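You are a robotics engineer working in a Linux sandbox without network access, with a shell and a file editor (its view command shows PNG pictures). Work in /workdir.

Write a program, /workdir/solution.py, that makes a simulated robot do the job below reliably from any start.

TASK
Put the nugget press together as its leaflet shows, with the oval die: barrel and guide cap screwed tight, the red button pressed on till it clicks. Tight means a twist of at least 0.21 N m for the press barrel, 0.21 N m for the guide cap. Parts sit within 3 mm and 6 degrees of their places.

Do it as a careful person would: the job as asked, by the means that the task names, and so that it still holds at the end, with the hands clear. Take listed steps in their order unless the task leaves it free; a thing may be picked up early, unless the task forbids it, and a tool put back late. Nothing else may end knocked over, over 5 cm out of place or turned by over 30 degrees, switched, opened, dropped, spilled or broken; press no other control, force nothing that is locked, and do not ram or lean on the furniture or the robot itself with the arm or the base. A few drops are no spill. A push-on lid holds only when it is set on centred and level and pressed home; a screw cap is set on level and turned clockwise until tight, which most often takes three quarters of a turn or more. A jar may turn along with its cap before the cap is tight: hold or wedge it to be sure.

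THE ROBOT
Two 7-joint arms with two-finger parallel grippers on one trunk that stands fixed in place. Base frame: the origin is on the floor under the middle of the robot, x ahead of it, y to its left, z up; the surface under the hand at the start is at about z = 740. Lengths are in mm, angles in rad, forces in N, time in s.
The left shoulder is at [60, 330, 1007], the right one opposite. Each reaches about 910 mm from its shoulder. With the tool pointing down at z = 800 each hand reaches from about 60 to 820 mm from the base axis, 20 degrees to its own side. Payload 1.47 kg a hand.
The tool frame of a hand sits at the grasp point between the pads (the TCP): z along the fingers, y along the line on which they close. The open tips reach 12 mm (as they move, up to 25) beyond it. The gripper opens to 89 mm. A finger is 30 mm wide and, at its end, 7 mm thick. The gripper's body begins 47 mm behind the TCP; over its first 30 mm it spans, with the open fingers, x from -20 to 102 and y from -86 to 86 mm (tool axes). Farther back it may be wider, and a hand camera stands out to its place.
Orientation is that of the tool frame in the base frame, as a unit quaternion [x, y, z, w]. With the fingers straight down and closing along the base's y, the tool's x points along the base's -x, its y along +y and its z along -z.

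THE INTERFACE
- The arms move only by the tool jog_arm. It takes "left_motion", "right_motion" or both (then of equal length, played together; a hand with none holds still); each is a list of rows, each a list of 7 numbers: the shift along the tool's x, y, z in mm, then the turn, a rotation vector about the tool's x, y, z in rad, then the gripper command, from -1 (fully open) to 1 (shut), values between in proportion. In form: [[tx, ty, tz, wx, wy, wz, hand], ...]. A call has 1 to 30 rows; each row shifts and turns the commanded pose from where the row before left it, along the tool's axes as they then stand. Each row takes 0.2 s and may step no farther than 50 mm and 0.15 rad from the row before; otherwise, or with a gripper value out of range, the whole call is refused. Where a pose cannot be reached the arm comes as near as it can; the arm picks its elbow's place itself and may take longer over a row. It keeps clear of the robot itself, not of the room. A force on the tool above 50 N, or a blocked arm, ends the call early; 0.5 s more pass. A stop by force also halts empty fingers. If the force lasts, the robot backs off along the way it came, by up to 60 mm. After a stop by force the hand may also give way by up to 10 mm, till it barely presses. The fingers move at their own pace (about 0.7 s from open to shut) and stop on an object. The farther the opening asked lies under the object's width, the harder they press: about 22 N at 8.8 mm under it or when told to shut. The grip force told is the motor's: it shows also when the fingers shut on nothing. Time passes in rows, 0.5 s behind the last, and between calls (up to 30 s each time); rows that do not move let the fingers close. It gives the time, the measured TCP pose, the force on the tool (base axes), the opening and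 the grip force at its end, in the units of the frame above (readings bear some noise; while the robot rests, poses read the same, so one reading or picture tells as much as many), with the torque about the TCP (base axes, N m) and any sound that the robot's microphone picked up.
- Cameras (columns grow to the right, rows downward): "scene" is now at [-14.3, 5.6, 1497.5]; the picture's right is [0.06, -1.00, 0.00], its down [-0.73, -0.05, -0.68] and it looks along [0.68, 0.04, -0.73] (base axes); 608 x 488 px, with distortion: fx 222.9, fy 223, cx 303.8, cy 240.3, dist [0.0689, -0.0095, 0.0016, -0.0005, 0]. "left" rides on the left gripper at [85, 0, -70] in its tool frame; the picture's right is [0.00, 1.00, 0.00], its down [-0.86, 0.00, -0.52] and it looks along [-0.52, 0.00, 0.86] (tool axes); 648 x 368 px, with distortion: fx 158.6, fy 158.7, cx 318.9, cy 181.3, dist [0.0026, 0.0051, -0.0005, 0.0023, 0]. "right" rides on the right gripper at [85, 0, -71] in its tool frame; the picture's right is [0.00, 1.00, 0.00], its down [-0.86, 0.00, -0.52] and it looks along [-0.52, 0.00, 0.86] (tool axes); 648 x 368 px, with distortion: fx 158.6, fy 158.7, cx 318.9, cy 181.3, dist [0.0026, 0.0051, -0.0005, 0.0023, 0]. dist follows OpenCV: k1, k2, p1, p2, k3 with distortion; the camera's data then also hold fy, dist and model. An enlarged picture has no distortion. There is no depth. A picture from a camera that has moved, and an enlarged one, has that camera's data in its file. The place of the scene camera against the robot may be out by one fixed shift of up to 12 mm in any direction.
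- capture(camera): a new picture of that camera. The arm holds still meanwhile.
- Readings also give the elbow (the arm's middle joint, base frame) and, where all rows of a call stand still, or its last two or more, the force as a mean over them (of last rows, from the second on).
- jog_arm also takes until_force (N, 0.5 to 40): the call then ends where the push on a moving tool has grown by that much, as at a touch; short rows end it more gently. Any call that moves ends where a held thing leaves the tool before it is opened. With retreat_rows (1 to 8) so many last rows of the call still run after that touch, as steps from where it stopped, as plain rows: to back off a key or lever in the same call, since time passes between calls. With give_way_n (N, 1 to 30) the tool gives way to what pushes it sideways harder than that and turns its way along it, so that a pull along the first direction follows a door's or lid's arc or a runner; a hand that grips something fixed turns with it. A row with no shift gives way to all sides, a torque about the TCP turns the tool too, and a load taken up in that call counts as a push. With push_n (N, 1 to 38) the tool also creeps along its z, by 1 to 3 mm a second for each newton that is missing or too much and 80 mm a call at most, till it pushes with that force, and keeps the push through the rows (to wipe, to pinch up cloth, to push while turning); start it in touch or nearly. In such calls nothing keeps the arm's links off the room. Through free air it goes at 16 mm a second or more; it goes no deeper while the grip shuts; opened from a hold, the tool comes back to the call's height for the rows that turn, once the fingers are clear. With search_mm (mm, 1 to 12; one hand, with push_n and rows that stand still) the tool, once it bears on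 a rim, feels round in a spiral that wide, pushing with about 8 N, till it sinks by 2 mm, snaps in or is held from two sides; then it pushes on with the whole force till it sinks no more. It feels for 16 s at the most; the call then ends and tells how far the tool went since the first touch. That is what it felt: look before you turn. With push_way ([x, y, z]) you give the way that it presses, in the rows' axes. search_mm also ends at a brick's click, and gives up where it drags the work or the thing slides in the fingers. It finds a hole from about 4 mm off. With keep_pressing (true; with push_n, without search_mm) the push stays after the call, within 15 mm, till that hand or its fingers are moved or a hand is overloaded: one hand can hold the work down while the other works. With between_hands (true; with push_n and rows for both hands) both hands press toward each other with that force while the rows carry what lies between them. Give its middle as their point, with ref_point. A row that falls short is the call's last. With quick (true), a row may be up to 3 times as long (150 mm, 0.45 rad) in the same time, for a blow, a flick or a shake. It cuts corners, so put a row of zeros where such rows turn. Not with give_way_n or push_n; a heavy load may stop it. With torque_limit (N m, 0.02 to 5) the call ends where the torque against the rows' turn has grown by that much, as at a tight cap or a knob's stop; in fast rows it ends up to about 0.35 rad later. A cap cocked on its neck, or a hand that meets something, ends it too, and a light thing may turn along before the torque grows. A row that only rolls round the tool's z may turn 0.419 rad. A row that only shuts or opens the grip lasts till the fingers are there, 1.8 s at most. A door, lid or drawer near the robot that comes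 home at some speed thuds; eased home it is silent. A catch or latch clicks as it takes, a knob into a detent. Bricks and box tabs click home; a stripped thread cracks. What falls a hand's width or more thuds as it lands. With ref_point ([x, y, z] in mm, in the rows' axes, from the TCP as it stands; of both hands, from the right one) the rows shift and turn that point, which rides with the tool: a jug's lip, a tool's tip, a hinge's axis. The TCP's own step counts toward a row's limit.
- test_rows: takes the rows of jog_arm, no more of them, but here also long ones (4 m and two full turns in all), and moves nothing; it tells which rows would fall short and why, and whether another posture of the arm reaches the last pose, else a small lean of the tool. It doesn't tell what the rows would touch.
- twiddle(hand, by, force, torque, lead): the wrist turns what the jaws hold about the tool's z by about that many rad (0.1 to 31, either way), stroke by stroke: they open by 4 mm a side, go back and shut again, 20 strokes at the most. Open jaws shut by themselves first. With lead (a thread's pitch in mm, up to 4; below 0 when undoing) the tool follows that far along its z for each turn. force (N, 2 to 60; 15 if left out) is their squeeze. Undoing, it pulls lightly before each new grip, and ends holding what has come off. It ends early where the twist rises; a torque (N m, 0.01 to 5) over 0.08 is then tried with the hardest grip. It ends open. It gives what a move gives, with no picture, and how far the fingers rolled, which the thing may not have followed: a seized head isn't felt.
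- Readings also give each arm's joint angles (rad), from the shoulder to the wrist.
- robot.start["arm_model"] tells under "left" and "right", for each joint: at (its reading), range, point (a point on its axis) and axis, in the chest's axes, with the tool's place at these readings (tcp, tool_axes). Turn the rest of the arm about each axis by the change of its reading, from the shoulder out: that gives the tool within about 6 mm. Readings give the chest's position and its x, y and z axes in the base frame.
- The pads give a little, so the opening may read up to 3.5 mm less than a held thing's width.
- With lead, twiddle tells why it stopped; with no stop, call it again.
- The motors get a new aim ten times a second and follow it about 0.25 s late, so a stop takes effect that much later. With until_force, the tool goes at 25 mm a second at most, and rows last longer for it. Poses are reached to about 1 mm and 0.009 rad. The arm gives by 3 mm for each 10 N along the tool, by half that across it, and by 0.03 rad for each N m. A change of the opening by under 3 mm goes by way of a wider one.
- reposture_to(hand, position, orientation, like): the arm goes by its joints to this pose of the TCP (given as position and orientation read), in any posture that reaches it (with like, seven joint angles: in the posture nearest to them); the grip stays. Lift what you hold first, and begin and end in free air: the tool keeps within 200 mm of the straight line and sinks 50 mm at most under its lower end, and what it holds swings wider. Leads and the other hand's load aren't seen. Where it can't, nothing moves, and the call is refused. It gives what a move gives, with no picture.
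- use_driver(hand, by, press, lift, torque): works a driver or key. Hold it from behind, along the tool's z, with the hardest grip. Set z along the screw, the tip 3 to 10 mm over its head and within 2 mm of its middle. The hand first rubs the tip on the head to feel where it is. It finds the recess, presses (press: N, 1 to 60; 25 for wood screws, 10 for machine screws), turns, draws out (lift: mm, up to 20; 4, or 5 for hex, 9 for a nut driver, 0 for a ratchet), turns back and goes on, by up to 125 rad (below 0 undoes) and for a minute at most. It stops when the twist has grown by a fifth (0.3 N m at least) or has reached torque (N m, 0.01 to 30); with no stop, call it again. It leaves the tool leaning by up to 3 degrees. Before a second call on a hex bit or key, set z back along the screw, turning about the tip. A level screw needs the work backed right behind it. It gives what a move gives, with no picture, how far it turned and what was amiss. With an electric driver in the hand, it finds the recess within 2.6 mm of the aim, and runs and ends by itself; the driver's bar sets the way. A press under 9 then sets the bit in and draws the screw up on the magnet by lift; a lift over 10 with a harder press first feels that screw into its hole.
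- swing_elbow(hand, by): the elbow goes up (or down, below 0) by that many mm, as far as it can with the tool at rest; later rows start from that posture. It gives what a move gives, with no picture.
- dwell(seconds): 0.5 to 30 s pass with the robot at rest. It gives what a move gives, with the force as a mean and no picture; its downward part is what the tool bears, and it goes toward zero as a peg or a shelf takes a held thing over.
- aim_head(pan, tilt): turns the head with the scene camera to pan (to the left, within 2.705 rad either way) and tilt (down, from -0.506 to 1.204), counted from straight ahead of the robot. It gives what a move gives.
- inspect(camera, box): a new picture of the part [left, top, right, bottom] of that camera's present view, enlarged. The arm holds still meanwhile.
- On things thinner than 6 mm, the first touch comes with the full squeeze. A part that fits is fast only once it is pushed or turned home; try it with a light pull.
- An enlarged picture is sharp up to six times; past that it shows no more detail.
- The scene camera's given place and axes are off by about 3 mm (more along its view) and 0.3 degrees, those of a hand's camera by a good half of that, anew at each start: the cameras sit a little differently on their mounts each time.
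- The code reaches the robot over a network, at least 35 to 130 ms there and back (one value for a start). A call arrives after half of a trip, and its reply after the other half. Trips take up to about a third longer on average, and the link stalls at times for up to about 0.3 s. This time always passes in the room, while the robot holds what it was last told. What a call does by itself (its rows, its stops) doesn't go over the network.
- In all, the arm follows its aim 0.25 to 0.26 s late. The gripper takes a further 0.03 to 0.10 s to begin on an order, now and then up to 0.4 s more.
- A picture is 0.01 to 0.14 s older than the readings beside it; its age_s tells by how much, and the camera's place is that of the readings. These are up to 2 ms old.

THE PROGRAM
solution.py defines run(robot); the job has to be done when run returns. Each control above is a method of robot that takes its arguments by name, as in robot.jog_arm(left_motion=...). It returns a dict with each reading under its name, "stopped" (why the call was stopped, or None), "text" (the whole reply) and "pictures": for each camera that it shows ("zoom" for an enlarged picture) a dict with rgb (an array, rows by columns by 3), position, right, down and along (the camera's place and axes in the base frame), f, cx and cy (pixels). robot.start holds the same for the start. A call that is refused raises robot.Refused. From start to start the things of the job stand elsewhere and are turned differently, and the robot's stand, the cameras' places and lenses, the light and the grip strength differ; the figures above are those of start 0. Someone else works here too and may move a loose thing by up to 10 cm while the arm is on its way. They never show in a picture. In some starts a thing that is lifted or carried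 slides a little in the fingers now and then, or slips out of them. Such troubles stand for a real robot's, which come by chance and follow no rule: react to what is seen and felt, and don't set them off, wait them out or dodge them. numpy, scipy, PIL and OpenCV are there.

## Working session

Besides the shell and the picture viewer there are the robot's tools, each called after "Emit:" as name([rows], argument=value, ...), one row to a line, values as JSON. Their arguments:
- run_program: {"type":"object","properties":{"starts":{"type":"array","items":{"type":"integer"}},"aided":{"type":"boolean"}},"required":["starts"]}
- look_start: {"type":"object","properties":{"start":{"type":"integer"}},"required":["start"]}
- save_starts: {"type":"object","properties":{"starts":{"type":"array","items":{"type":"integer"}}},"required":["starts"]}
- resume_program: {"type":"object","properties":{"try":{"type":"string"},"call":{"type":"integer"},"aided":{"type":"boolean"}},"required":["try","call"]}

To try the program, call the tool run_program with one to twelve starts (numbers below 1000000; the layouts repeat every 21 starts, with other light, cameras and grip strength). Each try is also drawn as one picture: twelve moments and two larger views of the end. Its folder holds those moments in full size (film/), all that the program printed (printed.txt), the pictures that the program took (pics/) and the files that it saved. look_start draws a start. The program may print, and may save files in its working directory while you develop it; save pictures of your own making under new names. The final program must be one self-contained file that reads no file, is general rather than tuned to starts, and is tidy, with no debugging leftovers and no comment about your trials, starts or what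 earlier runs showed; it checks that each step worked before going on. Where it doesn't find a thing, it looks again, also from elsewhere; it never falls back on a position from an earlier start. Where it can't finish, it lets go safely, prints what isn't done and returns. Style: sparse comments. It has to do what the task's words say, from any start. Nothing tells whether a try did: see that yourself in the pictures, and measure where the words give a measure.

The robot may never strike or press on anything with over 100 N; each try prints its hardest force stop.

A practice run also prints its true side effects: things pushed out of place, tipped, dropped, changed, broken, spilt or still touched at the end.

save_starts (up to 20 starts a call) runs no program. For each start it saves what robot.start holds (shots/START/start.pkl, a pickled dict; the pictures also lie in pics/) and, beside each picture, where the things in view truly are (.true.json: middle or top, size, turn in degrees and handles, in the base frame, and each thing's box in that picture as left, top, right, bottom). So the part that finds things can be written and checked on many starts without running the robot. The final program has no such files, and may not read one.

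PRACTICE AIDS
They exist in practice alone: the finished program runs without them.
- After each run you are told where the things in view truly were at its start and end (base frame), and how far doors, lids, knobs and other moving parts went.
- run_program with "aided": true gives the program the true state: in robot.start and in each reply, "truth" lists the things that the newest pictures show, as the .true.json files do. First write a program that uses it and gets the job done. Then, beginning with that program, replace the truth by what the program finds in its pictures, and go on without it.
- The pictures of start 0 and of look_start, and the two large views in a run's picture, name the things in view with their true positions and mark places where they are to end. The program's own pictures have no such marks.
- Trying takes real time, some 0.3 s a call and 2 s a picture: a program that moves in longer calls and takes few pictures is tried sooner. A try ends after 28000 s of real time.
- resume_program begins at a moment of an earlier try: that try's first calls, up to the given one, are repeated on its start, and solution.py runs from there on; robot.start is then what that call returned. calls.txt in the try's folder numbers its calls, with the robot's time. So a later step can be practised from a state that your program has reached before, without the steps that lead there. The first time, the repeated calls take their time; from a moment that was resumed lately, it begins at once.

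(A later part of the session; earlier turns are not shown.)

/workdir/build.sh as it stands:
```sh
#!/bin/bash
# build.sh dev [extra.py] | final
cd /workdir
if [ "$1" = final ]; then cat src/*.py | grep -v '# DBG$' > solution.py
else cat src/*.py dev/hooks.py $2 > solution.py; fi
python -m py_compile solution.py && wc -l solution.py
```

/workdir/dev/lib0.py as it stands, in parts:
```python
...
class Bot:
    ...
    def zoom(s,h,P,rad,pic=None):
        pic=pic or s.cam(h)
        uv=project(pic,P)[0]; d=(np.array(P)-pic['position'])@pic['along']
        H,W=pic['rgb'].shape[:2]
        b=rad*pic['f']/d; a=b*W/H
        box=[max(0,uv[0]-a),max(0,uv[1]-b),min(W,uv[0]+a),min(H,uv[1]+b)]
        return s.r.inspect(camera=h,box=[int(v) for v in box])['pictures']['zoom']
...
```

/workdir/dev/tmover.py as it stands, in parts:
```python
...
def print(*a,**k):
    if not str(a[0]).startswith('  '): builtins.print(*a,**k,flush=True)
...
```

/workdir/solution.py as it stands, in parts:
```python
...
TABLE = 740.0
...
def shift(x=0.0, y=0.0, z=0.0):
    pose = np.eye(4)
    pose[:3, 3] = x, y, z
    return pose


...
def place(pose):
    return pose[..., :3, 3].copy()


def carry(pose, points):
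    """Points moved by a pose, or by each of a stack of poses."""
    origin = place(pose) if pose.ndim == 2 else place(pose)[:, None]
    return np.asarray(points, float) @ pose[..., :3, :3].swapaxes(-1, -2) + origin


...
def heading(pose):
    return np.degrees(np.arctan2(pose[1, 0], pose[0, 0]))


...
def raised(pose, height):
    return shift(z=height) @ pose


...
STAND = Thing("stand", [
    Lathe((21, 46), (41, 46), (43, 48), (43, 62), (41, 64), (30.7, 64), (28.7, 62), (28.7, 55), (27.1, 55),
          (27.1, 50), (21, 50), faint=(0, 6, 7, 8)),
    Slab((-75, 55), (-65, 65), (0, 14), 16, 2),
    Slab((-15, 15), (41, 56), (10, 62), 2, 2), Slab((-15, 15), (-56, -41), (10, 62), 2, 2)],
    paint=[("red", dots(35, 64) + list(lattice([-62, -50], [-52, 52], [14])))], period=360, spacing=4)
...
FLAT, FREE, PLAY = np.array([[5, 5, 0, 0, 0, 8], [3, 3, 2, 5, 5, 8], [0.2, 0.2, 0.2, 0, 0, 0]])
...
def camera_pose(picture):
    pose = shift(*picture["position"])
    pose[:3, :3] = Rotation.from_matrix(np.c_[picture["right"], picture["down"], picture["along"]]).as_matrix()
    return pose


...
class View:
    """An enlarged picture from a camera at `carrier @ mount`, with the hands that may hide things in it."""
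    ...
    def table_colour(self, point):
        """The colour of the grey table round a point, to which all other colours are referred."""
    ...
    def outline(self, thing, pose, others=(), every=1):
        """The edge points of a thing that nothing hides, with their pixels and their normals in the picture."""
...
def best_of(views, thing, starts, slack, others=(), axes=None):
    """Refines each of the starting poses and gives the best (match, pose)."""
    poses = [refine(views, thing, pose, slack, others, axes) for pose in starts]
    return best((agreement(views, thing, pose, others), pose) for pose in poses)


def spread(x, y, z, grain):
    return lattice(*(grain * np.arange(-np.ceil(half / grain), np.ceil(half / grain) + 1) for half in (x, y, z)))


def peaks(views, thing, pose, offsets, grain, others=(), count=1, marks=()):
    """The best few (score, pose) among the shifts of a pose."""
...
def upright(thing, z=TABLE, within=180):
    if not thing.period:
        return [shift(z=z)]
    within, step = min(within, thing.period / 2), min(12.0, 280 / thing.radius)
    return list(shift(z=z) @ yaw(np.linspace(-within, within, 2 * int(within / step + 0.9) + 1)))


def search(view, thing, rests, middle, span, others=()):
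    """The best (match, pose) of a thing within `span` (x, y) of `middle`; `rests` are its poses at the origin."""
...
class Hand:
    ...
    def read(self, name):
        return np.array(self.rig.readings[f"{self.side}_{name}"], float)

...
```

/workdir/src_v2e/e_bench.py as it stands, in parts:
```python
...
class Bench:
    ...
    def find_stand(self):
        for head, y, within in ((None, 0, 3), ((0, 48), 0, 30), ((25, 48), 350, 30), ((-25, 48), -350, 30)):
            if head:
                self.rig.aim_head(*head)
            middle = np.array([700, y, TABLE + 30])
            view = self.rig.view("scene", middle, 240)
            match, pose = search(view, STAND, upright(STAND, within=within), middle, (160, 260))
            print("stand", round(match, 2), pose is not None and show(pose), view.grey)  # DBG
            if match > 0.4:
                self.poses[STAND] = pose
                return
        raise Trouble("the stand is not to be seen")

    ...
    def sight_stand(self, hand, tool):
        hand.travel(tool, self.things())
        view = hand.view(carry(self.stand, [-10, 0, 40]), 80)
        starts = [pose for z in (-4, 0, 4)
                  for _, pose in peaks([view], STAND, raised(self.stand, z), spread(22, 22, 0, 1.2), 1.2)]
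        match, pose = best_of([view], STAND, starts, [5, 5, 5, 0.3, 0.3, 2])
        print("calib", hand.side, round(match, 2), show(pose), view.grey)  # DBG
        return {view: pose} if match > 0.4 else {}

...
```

```bash
cd /workdir; cat > /tmp/t3.py <<'E'
import sys, glob, json, time, numpy as np, cv2
sys.path.insert(0,'/workdir')
from solution import *
from PIL import Image
def load(f):
    d=json.load(open(f[:-3]+'json')); d['rgb']=np.array(Image.open(f).convert('RGB')); return d
for run,y in (('040_start227',30),('040_start20',30),('040_start35',-70),('040_start213',30),('040_start217',80),('040_start222',-20)):
    fs=sorted(glob.glob(f'runs/{run}/pics/*zoom.png'))[:11]
    p=load(fs[0]); v=View(p,'scene',camera_pose(p),np.eye(4)); middle=np.array([700,0,TABLE+30]); v.grey=v.table_colour(middle)
    m,stand=search(v,STAND,upright(STAND,within=3),middle,(160,260))
    print(run,round(m,2),(place(stand)-[723,y,740]).round(1),round(heading(stand),1))
    if run.endswith('227'):
        im=cv2.resize(p['rgb'],None,fx=3,fy=3)
        for u in v.outline(STAND,stand)[1]: cv2.circle(im,tuple(int(a) for a in (u+.5)*3),1,(0,255,255),-1)
        Image.fromarray(im[380:1000,500:1200]).save('/tmp/o.png')
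        print(' free z', (lambda r:(round(r[0],2),place(r[1]).round(1),round(heading(r[1]),1)))(best_of([v],STAND,[stand],[15,15,15,.3,.3,2])))
        for dx in range(-30,16,3):
            r=best_of([v],STAND,[shift(748+dx,31,740)],FLAT); print('   ',dx,round(r[0],2),place(r[1]).round(1),round(heading(r[1]),1))
    for off in ([0,0],[18,-14]) if run.endswith(('227','35')) else ():
      for i,f in enumerate(fs):
        if i<3: continue
        p=load(f); cam='left' if i<7 else 'right'
        v=View(p,cam,camera_pose(p),np.eye(4))
        v.grey=v.table_colour(carry(stand,[-10,0,40])); t=time.time()
        st=shift(*off)@stand
        starts=[pose for z in (-4,0,4) for _,pose in peaks([v],STAND,raised(st,z),spread(48,40,0,1.2),1.2)]
        m,pose=best_of([v],STAND,starts,[5,5,5,.3,.3,2])
        print(' ',cam,round(m,2),pose is not None and (place(pose).round(1),round(heading(pose),1)),round(time.time()-t,2))
E
python /tmp/t3.py
```

```text
040_start227 0.46 [25.2  0.9  0. ] 1.6
 free z (np.float64(0.76), array([738.9,  30.6, 748.3]), np.float64(0.4))
    -30 0.27 [718.1  31.2 740. ] 0.7
    -27 0.25 [720.5  31.1 740. ] 0.7
    -24 0.25 [724.1  31.1 740. ] 0.3
    -21 0.29 [727.1  30.8 740. ] 0.4
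    -18 0.31 [730.2  31.5 740. ] 0.4
    -15 0.32 [732.4  31.1 740. ] 0.4
    -12 0.26 [735.7  31.1 740. ] -0.3
    -9 0.23 [738.2  30.9 740. ] 0.2
    -6 0.33 [741.8  31.1 740. ] 0.2
    -3 0.43 [746.1  31.2 740. ] -0.6
    0 0.46 [748.2  31.1 740. ] -0.9
    3 0.41 [749.5  31.1 740. ] -0.7
    6 0.3 [754.3  31.3 740. ] -0.5
    9 0.27 [756.7  31.1 740. ] -0.4
    12 0.37 [760.3  31.1 740. ] -0.5
    15 0.3 [761.8  31.2 740. ] -0.8
  left 0.78 (array([722. ,  29.4, 738.2]), np.float64(0.1)) 0.81
  left 0.73 (array([721.6,  29.2, 738.2]), np.float64(0.3)) 0.81
  left 0.72 (array([721.9,  28.7, 738.4]), np.float64(0.9)) 0.88
  left 0.73 (array([721.7,  29.6, 738.6]), np.float64(0.2)) 0.8
  right 0.72 (array([724.1,  27.1, 735.9]), np.float64(0.5)) 0.74
  right 0.78 (array([726.4,  29.6, 735.6]), np.float64(0.3)) 0.56
  right 0.76 (array([726.2,  28.7, 735.5]), np.float64(0.9)) 0.48
  right 0.76 (array([723.1,  27.2, 735.4]), np.float64(0.2)) 0.47
  left 0.77 (array([722. ,  29.5, 738.3]), np.float64(0.1)) 0.68
  left 0.72 (array([721.6,  29.3, 738.5]), np.float64(0.3)) 0.74
  left 0.71 (array([722.1,  28.8, 738.8]), np.float64(1.0)) 0.83
  left 0.72 (array([721.7,  29.7, 738.7]), np.float64(0.2)) 0.84
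  right 0.75 (array([724. ,  27. , 735.9]), np.float64(0.1)) 0.52
  right 0.77 (array([726.4,  29.5, 735.6]), np.float64(0.1)) 0.56
  right 0.76 (array([726.2,  28.8, 735.5]), np.float64(0.9)) 0.48
  right 0.75 (array([723.1,  27.3, 735.4]), np.float64(0.3)) 0.47
040_start20 0.72 [14.   1.2  0. ] 0.9
040_start35 0.68 [11.3  1.3  0. ] -1.3
  left 0.81 (array([724.5, -71.5, 742.6]), np.float64(-0.1)) 0.74
  left 0.74 (array([725. , -70.3, 742.7]), np.float64(-0.0)) 0.81
  left 0.82 (array([725.3, -70.3, 742.2]), np.float64(-0.3)) 0.76
  left 0.78 (array([724.7, -71.7, 742.2]), np.float64(-0.1)) 0.57
  right 0.75 (array([722.1, -70. , 742.6]), np.float64(-0.3)) 0.54
  right 0.74 (array([724. , -69.6, 742.4]), np.float64(-0.3)) 0.52
  right 0.84 (array([724.3, -69.1, 742.4]), np.float64(-0.3)) 0.66
  right 0.72 (array([723. , -70. , 741.9]), np.float64(-0.4)) 0.5
  left 0.75 (array([724.5, -71.7, 742.6]), np.float64(-0.6)) 0.47
  left 0.74 (array([725. , -70.2, 742.7]), np.float64(-0.0)) 0.66
  left 0.85 (array([725.4, -70.5, 742.1]), np.float64(-0.2)) 0.61
  left 0.8 (array([724.7, -71.7, 741.8]), np.float64(-0.1)) 0.59
  right 0.76 (array([722.1, -70. , 742.6]), np.float64(-0.3)) 0.56
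  right 0.74 (array([724. , -69.5, 742.4]), np.float64(-0.3)) 0.56
  right 0.83 (array([724.3, -69.1, 742.4]), np.float64(-0.4)) 0.57
  right 0.66 (array([723.1, -69.8, 742.6]), np.float64(-0.6)) 0.48
040_start213 0.69 [ 2.4  3.7 -0. ] -0.2
040_start217 0.7 [11.7  6.5  0. ] 0.5
040_start222 0.67 [ 6.9  2.8 -0. ] 0.1
```

View /tmp/o.png

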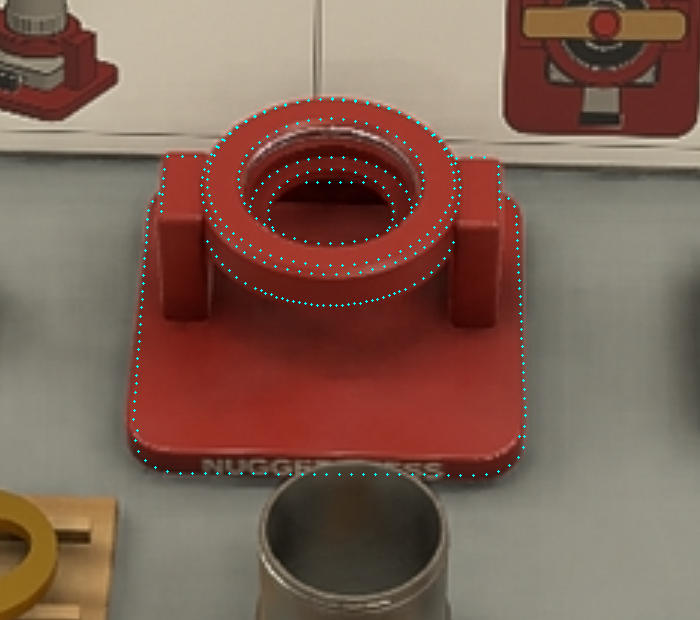

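```bash
cd /workdir; python - <<'E'
s=open('src/e_bench.py').read()
a="spread(22, 22, 0, 1.2), 1.2)]"
assert a in s
s=s.replace(a,"spread(42, 34, 0, 1.2), 1.2)]")
a="""            if match > 0.4:
                self.poses[STAND] = pose
"""
assert a in s
s=s.replace(a,"""            if match and max(match, best_of([view], STAND, [pose], [15, 15, 15, 0.3, 0.3, 2])[0]) > 0.4:
                self.poses[STAND] = pose
""")
open('src/e_bench.py','w').write(s)
E
./build.sh final && python dev/lint.py; diff final_v3.py solution.py; cp solution.py final_v4.py
```

```text
1838 solution.py
undefined set()
1104c1104
<             if match > 0.4:
---
>             if match and max(match, best_of([view], STAND, [pose], [15, 15, 15, 0.3, 0.3, 2])[0]) > 0.4:
1149c1149
<                   for _, pose in peaks([view], STAND, raised(self.stand, z), spread(22, 22, 0, 1.2), 1.2)]
---
>                   for _, pose in peaks([view], STAND, raised(self.stand, z), spread(42, 34, 0, 1.2), 1.2)]
```

Emit:
run_program(starts=[227,311,296,298,304,307,313], aided=false)

```text
start 227: the program ran to its end; ended at 1186 s after 687 calls; force stops 0; side effects: none; picture: runs/041_start227/film.png
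truly, at the start (base frame, mm): catch pan middle [697.0, -133.0, 751.0], turned -91.0 degrees; oval die middle [598.0, 137.0, 758.0], turned -70.0 degrees; press piston middle [719.0, 168.0, 801.0], turned 80.0 degrees; portion sleeve middle [528.0, 134.0, 747.0], turned 57.0 degrees; press handle middle [656.0, -227.0, 747.0], turned 179.0 degrees; press barrel middle [572.0, 18.0, 773.0], turned -156.0 degrees; guide cap middle [551.0, -104.0, 753.0], turned -86.0 degrees; handle button middle [564.0, -208.0, 748.0], turned 133.0 degrees; noodle die middle [598.0, 223.0, 758.0], turned -90.0 degrees; die board middle [598.0, 180.0, 747.0], turned -90.0 degrees; party box cover middle [628.0, -372.0, 757.0], turned 0.0 degrees; enamel pot cover middle [598.0, 440.0, 761.0], turned -90.0 degrees; gold divider middle [568.0, -507.0, 768.0], turned -90.0 degrees; nugget press stand middle [713.0, 30.0, 772.0], turned -90.0 degrees; gauze strainer middle [726.0, 362.0, 752.0], turned -90.0 degrees; gold divider middle [568.0, -537.0, 768.0], turned -90.0 degrees
truly, at the end (base frame, mm): catch pan middle [710.0, 30.0, 765.0], turned -90.0 degrees; oval die middle [722.0, 30.0, 793.0], turned -91.0 degrees; press piston middle [723.0, 30.0, 857.0], turned 81.0 degrees; portion sleeve middle [723.0, 30.0, 886.0], turned 58.0 degrees; press handle middle [723.0, 30.0, 900.0], turned -89.0 degrees; press barrel middle [723.0, 30.0, 829.0], turned -97.0 degrees; guide cap middle [723.0, 30.0, 866.0], turned -65.0 degrees; handle button middle [723.0, 30.0, 916.0], turned 119.0 degrees; gold divider middle [568.0, -537.0, 768.0], turned -90.0 degrees; gold divider middle [568.0, -507.0, 768.0], turned -90.0 degrees; charcoal cartridge middle [588.0, 630.0, 761.0],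 turned -90.0 degrees; divider holder middle [568.0, -522.0, 749.0], turned -90.0 degrees; oil filter pot middle [723.0, 525.0, 790.0], turned -90.0 degrees; enamel pot cover middle [598.0, 440.0, 761.0], turned -90.0 degrees; filter bowl middle [723.0, 697.0, 772.0], turned -90.0 degrees; roll rack middle [730.0, -660.0, 749.0], turned 0.0 degrees
Trying again: the button is not where it was.
The press is put together.

start 311: the program ran to its end; ended at 1138 s after 634 calls; force stops 0; side effects: none; picture: runs/041_start311/film.png
truly, at the start (base frame, mm): catch pan middle [697.0, -133.0, 751.0], turned -91.0 degrees; oval die middle [598.0, 137.0, 758.0], turned -70.0 degrees; press piston middle [719.0, 168.0, 801.0], turned 80.0 degrees; portion sleeve middle [528.0, 134.0, 747.0], turned 57.0 degrees; press handle middle [656.0, -227.0, 747.0], turned 179.0 degrees; press barrel middle [572.0, 18.0, 773.0], turned -156.0 degrees; guide cap middle [551.0, -104.0, 753.0], turned -86.0 degrees; handle button middle [564.0, -208.0, 748.0], turned 133.0 degrees; noodle die middle [598.0, 223.0, 758.0], turned -90.0 degrees; die board middle [598.0, 180.0, 747.0], turned -90.0 degrees; nugget press stand middle [713.0, 30.0, 772.0], turned -90.0 degrees; enamel pot cover middle [598.0, 440.0, 761.0], turned -90.0 degrees; party box cover middle [628.0, -372.0, 757.0], turned 0.0 degrees; gauze strainer middle [726.0, 362.0, 752.0], turned -90.0 degrees; gold divider middle [568.0, -507.0, 768.0], turned -90.0 degrees
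truly, at the end (base frame, mm): catch pan middle [710.0, 31.0, 765.0], turned -90.0 degrees; oval die middle [723.0, 31.0, 793.0], turned -91.0 degrees; press piston middle [723.0, 30.0, 857.0], turned 81.0 degrees; portion sleeve middle [723.0, 30.0, 886.0], turned 56.0 degrees; press handle middle [723.0, 30.0, 900.0], turned -89.0 degrees; press barrel middle [723.0, 30.0, 829.0], turned -94.0 degrees; guide cap middle [723.0, 30.0, 866.0], turned -65.0 degrees; handle button middle [723.0, 30.0, 916.0], turned 123.0 degrees; gold divider middle [568.0, -537.0, 768.0], turned -90.0 degrees; gold divider middle [568.0, -507.0, 768.0], turned -90.0 degrees; charcoal cartridge middle [588.0, 630.0, 761.0], turned -90.0 degrees; divider holder middle [568.0, -522.0, 749.0], turned -90.0 degrees; oil filter pot middle [723.0, 525.0, 790.0], turned -90.0 degrees; enamel pot cover middle [598.0, 440.0, 761.0], turned -90.0 degrees; filter bowl middle [723.0, 697.0, 772.0], turned -90.0 degrees; roll rack middle [730.0, -660.0, 749.0], turned 0.0 degrees
The press is put together.

start 296: the program ran to its end; ended at 1064 s after 604 calls; force stops 0; side effects: none; picture: runs/041_start296/film.png
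truly, at the start (base frame, mm): catch pan middle [727.0, -127.0, 751.0], turned -97.0 degrees; oval die middle [558.0, 139.0, 758.0], turned -74.0 degrees; press piston middle [711.0, 241.0, 801.0], turned 15.0 degrees; portion sleeve middle [559.0, -132.0, 747.0], turned 103.0 degrees; press handle middle [725.0, -212.0, 747.0], turned -4.0 degrees; press barrel middle [727.0, 156.0, 773.0], turned -81.0 degrees; guide cap middle [577.0, 14.0, 753.0], turned -110.0 degrees; handle button middle [637.0, -132.0, 748.0], turned -70.0 degrees; party box cover middle [628.0, -372.0, 757.0], turned 0.0 degrees; noodle die middle [564.0, 224.0, 758.0], turned -94.0 degrees; die board middle [561.0, 181.0, 747.0], turned -94.0 degrees; gold divider middle [568.0, -507.0, 768.0], turned -90.0 degrees; gold divider middle [568.0, -537.0, 768.0], turned -90.0 degrees; divider holder middle [568.0, -522.0, 749.0], turned -90.0 degrees; nugget press stand middle [713.0, 30.0, 772.0], turned -90.0 degrees; enamel pot cover middle [598.0, 440.0, 761.0], turned -90.0 degrees
truly, at the end (base frame, mm): catch pan middle [710.0, 30.0, 765.0], turned -90.0 degrees; oval die middle [723.0, 31.0, 793.0], turned -90.0 degrees; press piston middle [723.0, 30.0, 857.0], turned 15.0 degrees; portion sleeve middle [723.0, 30.0, 886.0], turned 103.0 degrees; press handle middle [723.0, 30.0, 900.0], turned 90.0 degrees; press barrel middle [723.0, 30.0, 829.0], turned -91.0 degrees; guide cap middle [723.0, 30.0, 866.0], turned -89.0 degrees; handle button middle [723.0, 30.0, 916.0], turned -79.0 degrees; gold divider middle [568.0, -537.0, 768.0], turned -90.0 degrees; gold divider middle [568.0, -507.0, 768.0], turned -90.0 degrees; charcoal cartridge middle [588.0, 630.0, 761.0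], turned -90.0 degrees; divider holder middle [568.0, -522.0, 749.0], turned -90.0 degrees; oil filter pot middle [723.0, 525.0, 790.0], turned -90.0 degrees; enamel pot cover middle [598.0, 440.0, 761.0], turned -90.0 degrees; filter bowl middle [723.0, 697.0, 772.0], turned -90.0 degrees; roll rack middle [730.0, -660.0, 749.0], turned 0.0 degrees
Trying again: the catch pan is not where it was.
The press is put together.

start 298: the program ran to its end; ended at 1262 s after 684 calls; force stops 0; side effects: none; picture: runs/041_start298/film.png
truly, at the start (base frame, mm): catch pan middle [721.0, -213.0, 751.0], turned -92.0 degrees; oval die middle [589.0, 35.0, 758.0], turned -59.0 degrees; press piston middle [696.0, 60.0, 801.0], turned -80.0 degrees; portion sleeve middle [613.0, -323.0, 747.0], turned 81.0 degrees; press handle middle [777.0, -307.0, 747.0], turned 1.0 degrees; press barrel middle [552.0, -83.0, 773.0], turned -96.0 degrees; guide cap middle [597.0, -221.0, 753.0], turned -102.0 degrees; handle button middle [525.0, -265.0, 748.0], turned 50.0 degrees; noodle die middle [573.0, 119.0, 758.0], turned -79.0 degrees; die board middle [581.0, 77.0, 747.0], turned -79.0 degrees
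truly, at the end (base frame, mm): catch pan middle [710.0, -69.0, 765.0], turned -90.0 degrees; oval die middle [722.0, -69.0, 793.0], turned -88.0 degrees; press piston middle [723.0, -69.0, 857.0], turned -80.0 degrees; portion sleeve middle [723.0, -70.0, 886.0], turned 90.0 degrees; press handle middle [723.0, -70.0, 900.0], turned 90.0 degrees; press barrel middle [723.0, -70.0, 829.0], turned -89.0 degrees; guide cap middle [723.0, -70.0, 866.0], turned -81.0 degrees; handle button middle [723.0, -69.0, 916.0], turned 50.0 degrees; gold divider middle [568.0, -607.0, 768.0], turned -90.0 degrees; gold divider middle [568.0, -637.0, 768.0], turned -90.0 degrees; divider holder middle [568.0, -622.0, 749.0], turned -90.0 degrees; charcoal cartridge middle [588.0, 530.0, 761.0], turned -90.0 degrees; party box cover middle [628.0, -472.0, 757.0], turned 0.0 degrees; filter bowl middle [723.0, 597.0, 772.0], turned -90.0 degrees; oil filter pot middle [723.0, 425.0, 790.0], turned -90.0 degrees; roll rack middle [730.0, -760.0, 749.0], turned 0.0 degrees
Trying again: the barrel is not where it was.
Trying again: the oval die slipped from the fingers.
The press is put together.

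start 304: the program ran to its end; ended at 988 s after 565 calls; force stops 0; side effects: none; picture: runs/041_start304/film.png
truly, at the start (base frame, mm): catch pan middle [683.0, -111.0, 751.0], turned -76.0 degrees; oval die middle [593.0, 129.0, 758.0], turned -70.0 degrees; press piston middle [758.0, 252.0, 801.0], turned -105.0 degrees; portion sleeve middle [543.0, -20.0, 747.0], turned 150.0 degrees; press handle middle [694.0, -196.0, 747.0], turned 4.0 degrees; press barrel middle [688.0, 171.0, 773.0], turned -95.0 degrees; guide cap middle [565.0, -89.0, 753.0], turned -106.0 degrees; handle button middle [815.0, -231.0, 748.0], turned -177.0 degrees; noodle die middle [592.0, 215.0, 758.0], turned -90.0 degrees; die board middle [592.0, 172.0, 747.0], turned -90.0 degrees; party box cover middle [628.0, -372.0, 757.0], turned 0.0 degrees; nugget press stand middle [713.0, 30.0, 772.0], turned -90.0 degrees; enamel pot cover middle [598.0, 440.0, 761.0], turned -90.0 degrees; gold divider middle [568.0, -507.0, 768.0], turned -90.0 degrees
truly, at the end (base frame, mm): catch pan middle [711.0, 31.0, 765.0], turned -90.0 degrees; oval die middle [723.0, 31.0, 793.0], turned -90.0 degrees; press piston middle [723.0, 31.0, 857.0], turned -104.0 degrees; portion sleeve middle [723.0, 31.0, 886.0], turned 157.0 degrees; press handle middle [723.0, 30.0, 900.0], turned 90.0 degrees; press barrel middle [723.0, 30.0, 829.0], turned -85.0 degrees; guide cap middle [723.0, 30.0, 866.0], turned -86.0 degrees; handle button middle [723.0, 31.0, 916.0], turned -137.0 degrees; gold divider middle [568.0, -537.0, 768.0], turned -90.0 degrees; gold divider middle [568.0, -507.0, 768.0], turned -90.0 degrees; charcoal cartridge middle [588.0,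 630.0, 761.0], turned -90.0 degrees; divider holder middle [568.0, -522.0, 749.0], turned -90.0 degrees; oil filter pot middle [723.0, 525.0, 790.0], turned -90.0 degrees; enamel pot cover middle [598.0, 440.0, 761.0], turned -90.0 degrees; filter bowl middle [723.0, 697.0, 772.0], turned -90.0 degrees; roll rack middle [730.0, -660.0, 749.0], turned 0.0 degrees
The press is put together.

start 307: the program ran to its end; ended at 977 s after 565 calls; force stops 0; side effects: none; picture: runs/041_start307/film.png
truly, at the start (base frame, mm): catch pan middle [689.0, -95.0, 751.0], turned -89.0 degrees; oval die middle [597.0, 153.0, 758.0], turned -67.0 degrees; press piston middle [727.0, 242.0, 801.0], turned -118.0 degrees; portion sleeve middle [812.0, -234.0, 747.0], turned -112.0 degrees; press handle middle [576.0, 36.0, 747.0], turned 35.0 degrees; press barrel middle [691.0, 151.0, 773.0], turned 157.0 degrees; guide cap middle [684.0, -189.0, 753.0], turned 6.0 degrees; handle button middle [619.0, -195.0, 748.0], turned 100.0 degrees; noodle die middle [593.0, 239.0, 758.0], turned -87.0 degrees; die board middle [595.0, 196.0, 747.0], turned -87.0 degrees; nugget press stand middle [713.0, 30.0, 772.0], turned -90.0 degrees; party box cover middle [628.0, -372.0, 757.0], turned 0.0 degrees; enamel pot cover middle [598.0, 440.0, 761.0], turned -90.0 degrees; gold divider middle [568.0, -507.0, 768.0], turned -90.0 degrees; gauze strainer middle [726.0, 362.0, 752.0], turned -90.0 degrees
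truly, at the end (base frame, mm): catch pan middle [710.0, 30.0, 765.0], turned -90.0 degrees; oval die middle [723.0, 31.0, 793.0], turned -91.0 degrees; press piston middle [723.0, 30.0, 857.0], turned -118.0 degrees; portion sleeve middle [723.0, 30.0, 886.0], turned -112.0 degrees; press handle middle [723.0, 31.0, 900.0], turned 90.0 degrees; press barrel middle [723.0, 30.0, 829.0], turned 168.0 degrees; guide cap middle [723.0, 30.0, 866.0], turned 36.0 degrees; handle button middle [723.0, 30.0, 916.0], turned 90.0 degrees; gold divider middle [568.0, -537.0, 768.0], turned -90.0 degrees; gold divider middle [568.0, -507.0, 768.0], turned -90.0 degrees; charcoal cartridge middle [588.0, 630.0, 761.0], turned -90.0 degrees; divider holder middle [568.0, -522.0, 749.0], turned -90.0 degrees; oil filter pot middle [723.0, 525.0, 790.0], turned -90.0 degrees; enamel pot cover middle [598.0, 440.0, 761.0], turned -90.0 degrees; filter bowl middle [723.0, 697.0, 772.0], turned -90.0 degrees; roll rack middle [730.0, -660.0, 749.0], turned 0.0 degrees
The press is put together.

start 313: the program ran to its end; ended at 1046 s after 603 calls; force stops 0; side effects: none; picture: runs/041_start313/film.png
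truly, at the start (base frame, mm): catch pan middle [678.0, -207.0, 751.0], turned -88.0 degrees; oval die middle [566.0, 68.0, 758.0], turned -69.0 degrees; press piston middle [694.0, 158.0, 801.0], turned -91.0 degrees; portion sleeve middle [559.0, -67.0, 747.0], turned 13.0 degrees; press handle middle [664.0, -277.0, 747.0], turned -180.0 degrees; press barrel middle [719.0, 49.0, 773.0], turned -86.0 degrees; guide cap middle [553.0, -152.0, 753.0], turned 145.0 degrees; handle button middle [565.0, -259.0, 748.0], turned 13.0 degrees; noodle die middle [564.0, 154.0, 758.0], turned -89.0 degrees; die board middle [565.0, 111.0, 747.0], turned -89.0 degrees; party box cover middle [628.0, -472.0, 757.0], turned 0.0 degrees; enamel pot cover middle [598.0, 340.0, 761.0], turned -90.0 degrees; nugget press stand middle [713.0, -70.0, 772.0], turned -90.0 degrees; gold divider middle [568.0, -607.0, 768.0], turned -90.0 degrees; gauze strainer middle [726.0, 262.0, 752.0], turned -90.0 degrees; gold divider middle [568.0, -637.0, 768.0], turned -90.0 degrees
truly, at the end (base frame, mm): catch pan middle [711.0, -70.0, 765.0], turned -90.0 degrees; oval die middle [723.0, -70.0, 793.0], turned -90.0 degrees; press piston middle [724.0, -70.0, 857.0], turned -91.0 degrees; portion sleeve middle [723.0, -70.0, 886.0], turned 13.0 degrees; press handle middle [723.0, -70.0, 900.0], turned -90.0 degrees; press barrel middle [723.0, -70.0, 829.0], turned -87.0 degrees; guide cap middle [723.0, -70.0, 866.0], turned 155.0 degrees; handle button middle [724.0, -70.0, 916.0], turned 14.0 degrees; gold divider middle [568.0, -607.0, 768.0], turned -90.0 degrees; gold divider middle [568.0, -637.0, 768.0], turned -90.0 degrees; divider holder middle [568.0, -622.0, 749.0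], turned -90.0 degrees; charcoal cartridge middle [588.0, 530.0, 761.0], turned -90.0 degrees; party box cover middle [628.0, -472.0, 757.0], turned 0.0 degrees; filter bowl middle [723.0, 597.0, 772.0], turned -90.0 degrees; oil filter pot middle [723.0, 425.0, 790.0], turned -90.0 degrees; roll rack middle [730.0, -760.0, 749.0], turned 0.0 degrees
The press is put together.
```

View /workdir/runs/041_start298/film.png

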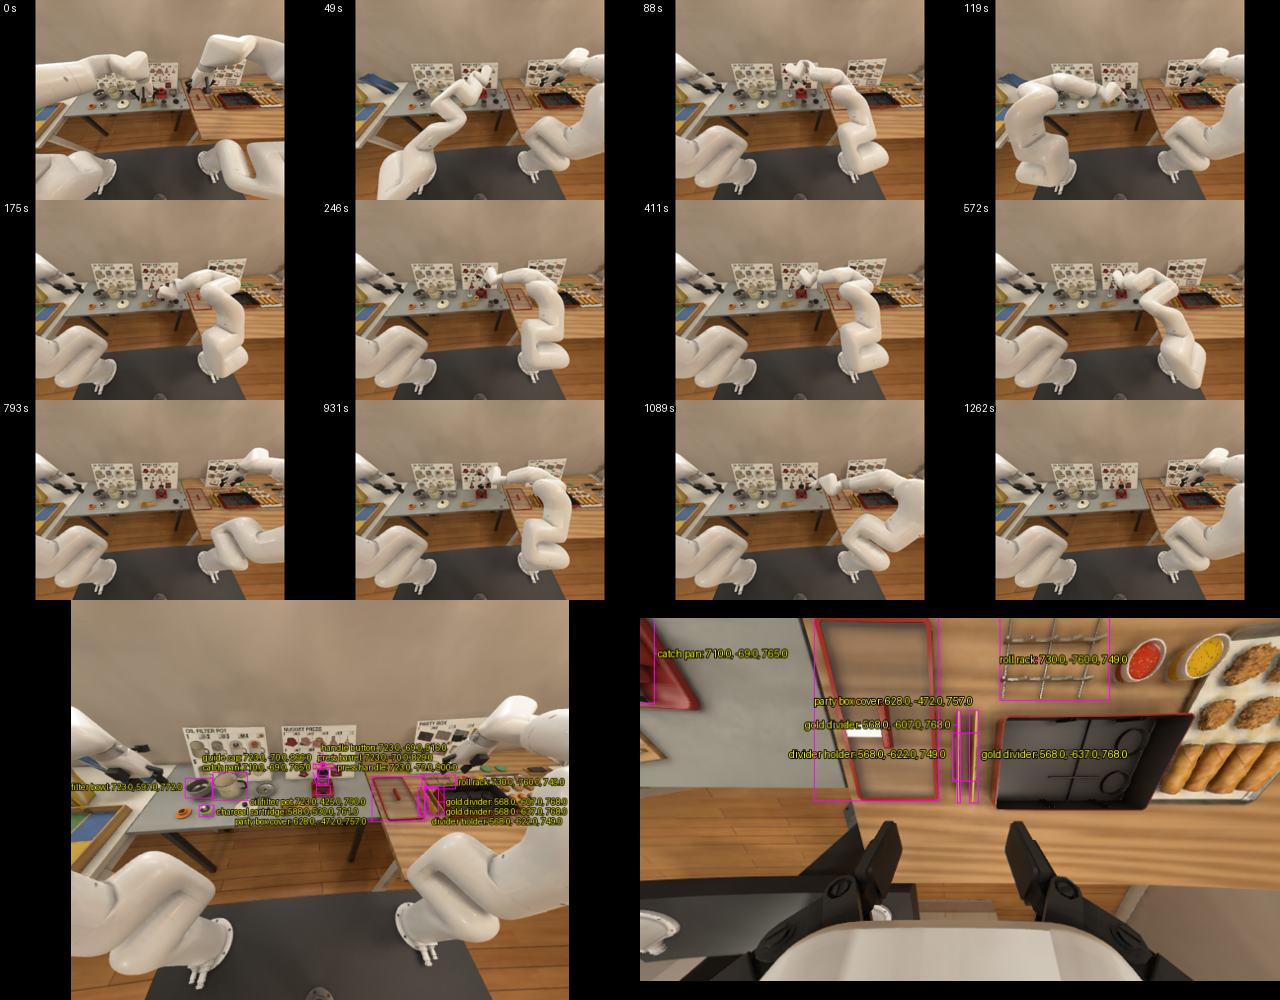

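Emit:
run_program(starts=[320,323,326,333,330], aided=false)

```text
start 320: the program ran to its end; ended at 1060 s after 542 calls; force stops 0; side effects: none; picture: runs/042_start320/film.png
truly, at the start (base frame, mm): catch pan middle [701.0, 3.0, 751.0], turned -85.0 degrees; oval die middle [569.0, 221.0, 758.0], turned -74.0 degrees; press piston middle [676.0, 354.0, 801.0], turned -34.0 degrees; portion sleeve middle [516.0, -8.0, 747.0], turned 55.0 degrees; press handle middle [655.0, -73.0, 747.0], turned 6.0 degrees; press barrel middle [699.0, 255.0, 773.0], turned 26.0 degrees; guide cap middle [589.0, 6.0, 753.0], turned 76.0 degrees; handle button middle [597.0, 102.0, 748.0], turned -17.0 degrees; noodle die middle [575.0, 306.0, 758.0], turned -94.0 degrees; die board middle [572.0, 263.0, 747.0], turned -94.0 degrees; party box cover middle [628.0, -272.0, 757.0], turned 0.0 degrees; gold divider middle [568.0, -407.0, 768.0], turned -90.0 degrees; nugget press stand middle [713.0, 130.0, 772.0], turned -90.0 degrees
truly, at the end (base frame, mm): catch pan middle [709.0, 129.0, 765.0], turned -90.0 degrees; oval die middle [723.0, 130.0, 793.0], turned -91.0 degrees; press piston middle [723.0, 131.0, 857.0], turned -30.0 degrees; portion sleeve middle [723.0, 131.0, 886.0], turned 55.0 degrees; press handle middle [710.0, 12.0, 751.0], turned -41.0 degrees; press barrel middle [723.0, 130.0, 829.0], turned 35.0 degrees; guide cap middle [723.0, 130.0, 866.0], turned 106.0 degrees; handle button middle [597.0, 102.0, 748.0], turned -17.0 degrees; enamel pot cover middle [598.0, 540.0, 761.0], turned -90.0 degrees; charcoal cartridge middle [588.0, 730.0, 761.0], turned -90.0 degrees; gold divider middle [568.0, -437.0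, 768.0], turned -90.0 degrees; oil filter pot middle [723.0, 625.0, 790.0], turned -90.0 degrees; gold divider middle [568.0, -407.0, 768.0], turned -90.0 degrees; divider holder middle [568.0, -422.0, 749.0], turned -90.0 degrees; chili dip cup middle [718.0, -697.0, 756.0], turned -90.0 degrees; roll rack middle [730.0, -560.0, 749.0], turned 0.0 degrees
Trying again: the handle slipped from the fingers.
Trying again: no hand can take the handle.
Trying again: no hand can take the handle.
Stopped: the handle could not be put in its place.
Not in place: handle, button.

start 323: the program ran to its end; ended at 1059 s after 600 calls; force stops 0; side effects: none; picture: runs/042_start323/film.png
truly, at the start (base frame, mm): catch pan middle [691.0, -203.0, 751.0], turned -104.0 degrees; oval die middle [577.0, 33.0, 758.0], turned -78.0 degrees; press piston middle [734.0, 143.0, 801.0], turned -171.0 degrees; portion sleeve middle [636.0, -303.0, 747.0], turned 111.0 degrees; press handle middle [720.0, -308.0, 747.0], turned -6.0 degrees; press barrel middle [742.0, 61.0, 773.0], turned 108.0 degrees; guide cap middle [567.0, -88.0, 753.0], turned 160.0 degrees; handle button middle [586.0, -156.0, 748.0], turned -9.0 degrees; noodle die middle [589.0, 118.0, 758.0], turned -98.0 degrees; die board middle [583.0, 75.0, 747.0], turned -98.0 degrees; enamel pot cover middle [598.0, 340.0, 761.0], turned -90.0 degrees; gauze strainer middle [726.0, 262.0, 752.0], turned -90.0 degrees; nugget press stand middle [713.0, -70.0, 772.0], turned -90.0 degrees
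truly, at the end (base frame, mm): catch pan middle [710.0, -70.0, 765.0], turned -90.0 degrees; oval die middle [722.0, -70.0, 793.0], turned -92.0 degrees; press piston middle [723.0, -70.0, 857.0], turned -171.0 degrees; portion sleeve middle [723.0, -70.0, 886.0], turned 111.0 degrees; press handle middle [723.0, -70.0, 900.0], turned 90.0 degrees; press barrel middle [723.0, -70.0, 829.0], turned 128.0 degrees; guide cap middle [723.0, -70.0, 866.0], turned 172.0 degrees; handle button middle [723.0, -70.0, 916.0], turned -9.0 degrees; gold divider middle [568.0, -607.0, 768.0], turned -90.0 degrees; gold divider middle [568.0, -637.0, 768.0], turned -90.0 degrees; divider holder middle [568.0, -622.0, 749.0], turned -90.0 degrees; charcoal cartridge middle [588.0, 530.0, 761.0], turned -90.0 degrees; filter bowl middle [723.0, 597.0, 772.0], turned -90.0 degrees; party box cover middle [628.0, -472.0, 757.0], turned 0.0 degrees; oil filter pot middle [723.0, 425.0, 790.0], turned -90.0 degrees; roll rack middle [730.0, -760.0, 749.0], turned 0.0 degrees
The press is put together.

start 326: the program ran to its end; ended at 1003 s after 582 calls; force stops 0; side effects: none; picture: runs/042_start326/film.png
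truly, at the start (base frame, mm): catch pan middle [723.0, -107.0, 751.0], turned -81.0 degrees; oval die middle [600.0, 163.0, 758.0], turned -56.0 degrees; press piston middle [725.0, 249.0, 801.0], turned -165.0 degrees; portion sleeve middle [758.0, 145.0, 747.0], turned -21.0 degrees; press handle middle [713.0, -203.0, 747.0], turned 2.0 degrees; press barrel middle [575.0, 36.0, 773.0], turned 81.0 degrees; guide cap middle [590.0, -121.0, 753.0], turned -77.0 degrees; handle button middle [613.0, -233.0, 748.0], turned -116.0 degrees; noodle die middle [579.0, 246.0, 758.0], turned -76.0 degrees; die board middle [590.0, 204.0, 747.0], turned -76.0 degrees; party box cover middle [628.0, -372.0, 757.0], turned 0.0 degrees; gold divider middle [568.0, -507.0, 768.0], turned -90.0 degrees; enamel pot cover middle [598.0, 440.0, 761.0], turned -90.0 degrees; nugget press stand middle [713.0, 30.0, 772.0], turned -90.0 degrees; gold divider middle [568.0, -537.0, 768.0], turned -90.0 degrees; divider holder middle [568.0, -522.0, 749.0], turned -90.0 degrees
truly, at the end (base frame, mm): catch pan middle [710.0, 30.0, 765.0], turned -90.0 degrees; oval die middle [723.0, 30.0, 793.0], turned -90.0 degrees; press piston middle [723.0, 30.0, 857.0], turned -165.0 degrees; portion sleeve middle [723.0, 30.0, 886.0], turned -22.0 degrees; press handle middle [723.0, 30.0, 900.0], turned 90.0 degrees; press barrel middle [723.0, 30.0, 829.0], turned 141.0 degrees; guide cap middle [723.0, 30.0, 866.0], turned -58.0 degrees; handle button middle [723.0, 30.0, 916.0], turned -117.0 degrees; gold divider middle [568.0, -537.0, 768.0], turned -90.0 degrees; gold divider middle [568.0, -507.0, 768.0], turned -90.0 degrees; charcoal cartridge middle [588.0, 630.0, 761.0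], turned -90.0 degrees; divider holder middle [568.0, -522.0, 749.0], turned -90.0 degrees; oil filter pot middle [723.0, 525.0, 790.0], turned -90.0 degrees; enamel pot cover middle [598.0, 440.0, 761.0], turned -90.0 degrees; filter bowl middle [723.0, 697.0, 772.0], turned -90.0 degrees; roll rack middle [730.0, -660.0, 749.0], turned 0.0 degrees
The press is put together.

start 333: the program ran to its end; ended at 985 s after 580 calls; force stops 0; side effects: none; picture: runs/042_start333/film.png
truly, at the start (base frame, mm): catch pan middle [711.0, -94.0, 751.0], turned -97.0 degrees; oval die middle [565.0, 149.0, 758.0], turned -72.0 degrees; press piston middle [744.0, 256.0, 801.0], turned -84.0 degrees; portion sleeve middle [564.0, -53.0, 747.0], turned -112.0 degrees; press handle middle [724.0, -201.0, 747.0], turned -6.0 degrees; press barrel middle [721.0, 171.0, 773.0], turned -88.0 degrees; guide cap middle [575.0, -158.0, 753.0], turned -167.0 degrees; handle button middle [612.0, -48.0, 748.0], turned -114.0 degrees; noodle die middle [568.0, 234.0, 758.0], turned -92.0 degrees; die board middle [567.0, 191.0, 747.0], turned -92.0 degrees; party box cover middle [628.0, -372.0, 757.0], turned 0.0 degrees; gold divider middle [568.0, -507.0, 768.0], turned -90.0 degrees; gold divider middle [568.0, -537.0, 768.0], turned -90.0 degrees; divider holder middle [568.0, -522.0, 749.0], turned -90.0 degrees; enamel pot cover middle [598.0, 440.0, 761.0], turned -90.0 degrees; nugget press stand middle [713.0, 30.0, 772.0], turned -90.0 degrees
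truly, at the end (base frame, mm): catch pan middle [710.0, 30.0, 765.0], turned -90.0 degrees; oval die middle [723.0, 31.0, 793.0], turned -91.0 degrees; press piston middle [723.0, 30.0, 857.0], turned -85.0 degrees; portion sleeve middle [723.0, 31.0, 886.0], turned -112.0 degrees; press handle middle [723.0, 30.0, 900.0], turned 90.0 degrees; press barrel middle [723.0, 30.0, 829.0], turned -78.0 degrees; guide cap middle [723.0, 30.0, 866.0], turned -147.0 degrees; handle button middle [723.0, 30.0, 916.0], turned -94.0 degrees; gold divider middle [568.0, -537.0, 768.0], turned -90.0 degrees; gold divider middle [568.0, -507.0, 768.0], turned -90.0 degrees; charcoal cartridge middle [588.0, 630.0, 761.0], turned -90.0 degrees; divider holder middle [568.0, -522.0, 749.0], turned -90.0 degrees; oil filter pot middle [723.0, 525.0, 790.0], turned -90.0 degrees; enamel pot cover middle [598.0, 440.0, 761.0], turned -90.0 degrees; filter bowl middle [723.0, 697.0, 772.0], turned -90.0 degrees; roll rack middle [730.0, -660.0, 749.0], turned 0.0 degrees
The press is put together.

start 330: the program ran to its end; ended at 1072 s after 620 calls; force stops 0; side effects: none; picture: runs/042_start330/film.png
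truly, at the start (base frame, mm): catch pan middle [730.0, -128.0, 751.0], turned -88.0 degrees; oval die middle [595.0, 180.0, 758.0], turned -60.0 degrees; press piston middle [728.0, 243.0, 801.0], turned -119.0 degrees; portion sleeve middle [643.0, -154.0, 747.0], turned 56.0 degrees; press handle middle [724.0, -203.0, 747.0], turned -174.0 degrees; press barrel middle [738.0, 157.0, 773.0], turned -75.0 degrees; guide cap middle [571.0, -2.0, 753.0], turned 34.0 degrees; handle button middle [549.0, -199.0, 748.0], turned -10.0 degrees; gold divider middle [568.0, -537.0, 768.0], turned -90.0 degrees; gold divider middle [568.0, -507.0, 768.0], turned -90.0 degrees; divider holder middle [568.0, -522.0, 749.0], turned -90.0 degrees; noodle die middle [580.0, 265.0, 758.0], turned -80.0 degrees; die board middle [588.0, 222.0, 747.0], turned -80.0 degrees
truly, at the end (base frame, mm): catch pan middle [711.0, 30.0, 765.0], turned -90.0 degrees; oval die middle [723.0, 30.0, 793.0], turned -91.0 degrees; press piston middle [723.0, 30.0, 857.0], turned -120.0 degrees; portion sleeve middle [723.0, 30.0, 886.0], turned 56.0 degrees; press handle middle [723.0, 30.0, 900.0], turned -90.0 degrees; press barrel middle [723.0, 30.0, 829.0], turned -85.0 degrees; guide cap middle [723.0, 30.0, 866.0], turned 74.0 degrees; handle button middle [723.0, 30.0, 916.0], turned -21.0 degrees; gold divider middle [568.0, -537.0, 768.0], turned -90.0 degrees; gold divider middle [568.0, -507.0, 768.0], turned -90.0 degrees; charcoal cartridge middle [588.0, 630.0, 761.0], turned -90.0 degrees; divider holder middle [568.0, -522.0, 749.0], turned -90.0 degrees; oil filter pot middle [723.0, 525.0, 790.0], turned -90.0 degrees; enamel pot cover middle [598.0, 440.0, 761.0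], turned -90.0 degrees; filter bowl middle [723.0, 697.0, 772.0], turned -90.0 degrees; roll rack middle [730.0, -660.0, 749.0], turned 0.0 degrees
Trying again: the guide cap is not where it was.
The press is put together.
```

```bash
cd /workdir; cmp solution.py runs/042_start330/solution.py && cmp solution.py runs/041_start296/solution.py && echo same; python - <<'E'
from PIL import Image
import glob
fs=sorted(glob.glob('runs/042_start320/pics/*zoom.png'))[-4:]
W=Image.new('RGB',(1300,980))
for i,f in enumerate(fs): W.paste(Image.open(f),((i%2)*650,(i//2)*490))
W.save('/tmp/m.png')
E
```

```text
same
```

View /tmp/m.png

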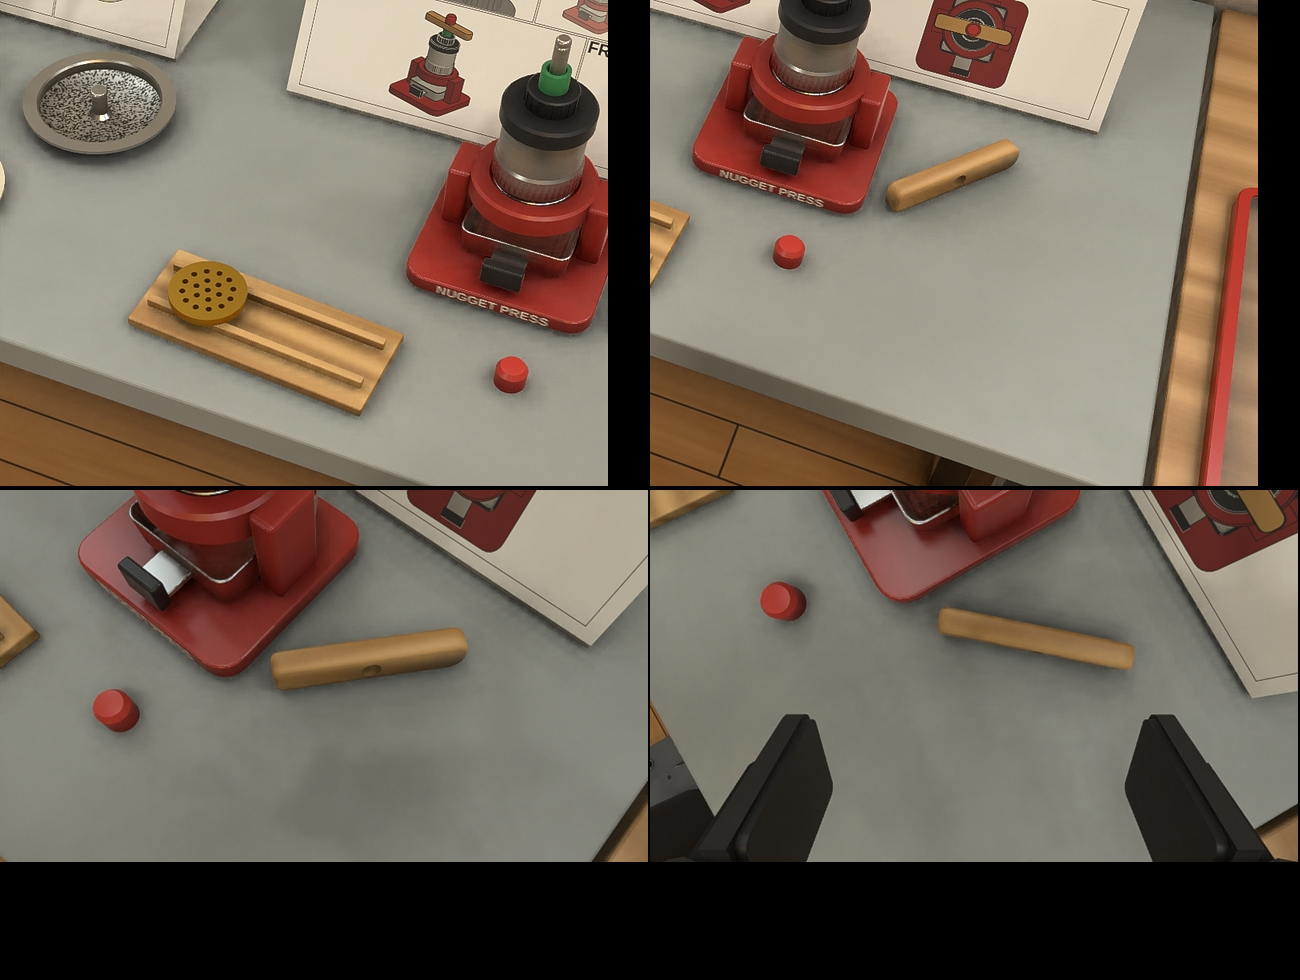

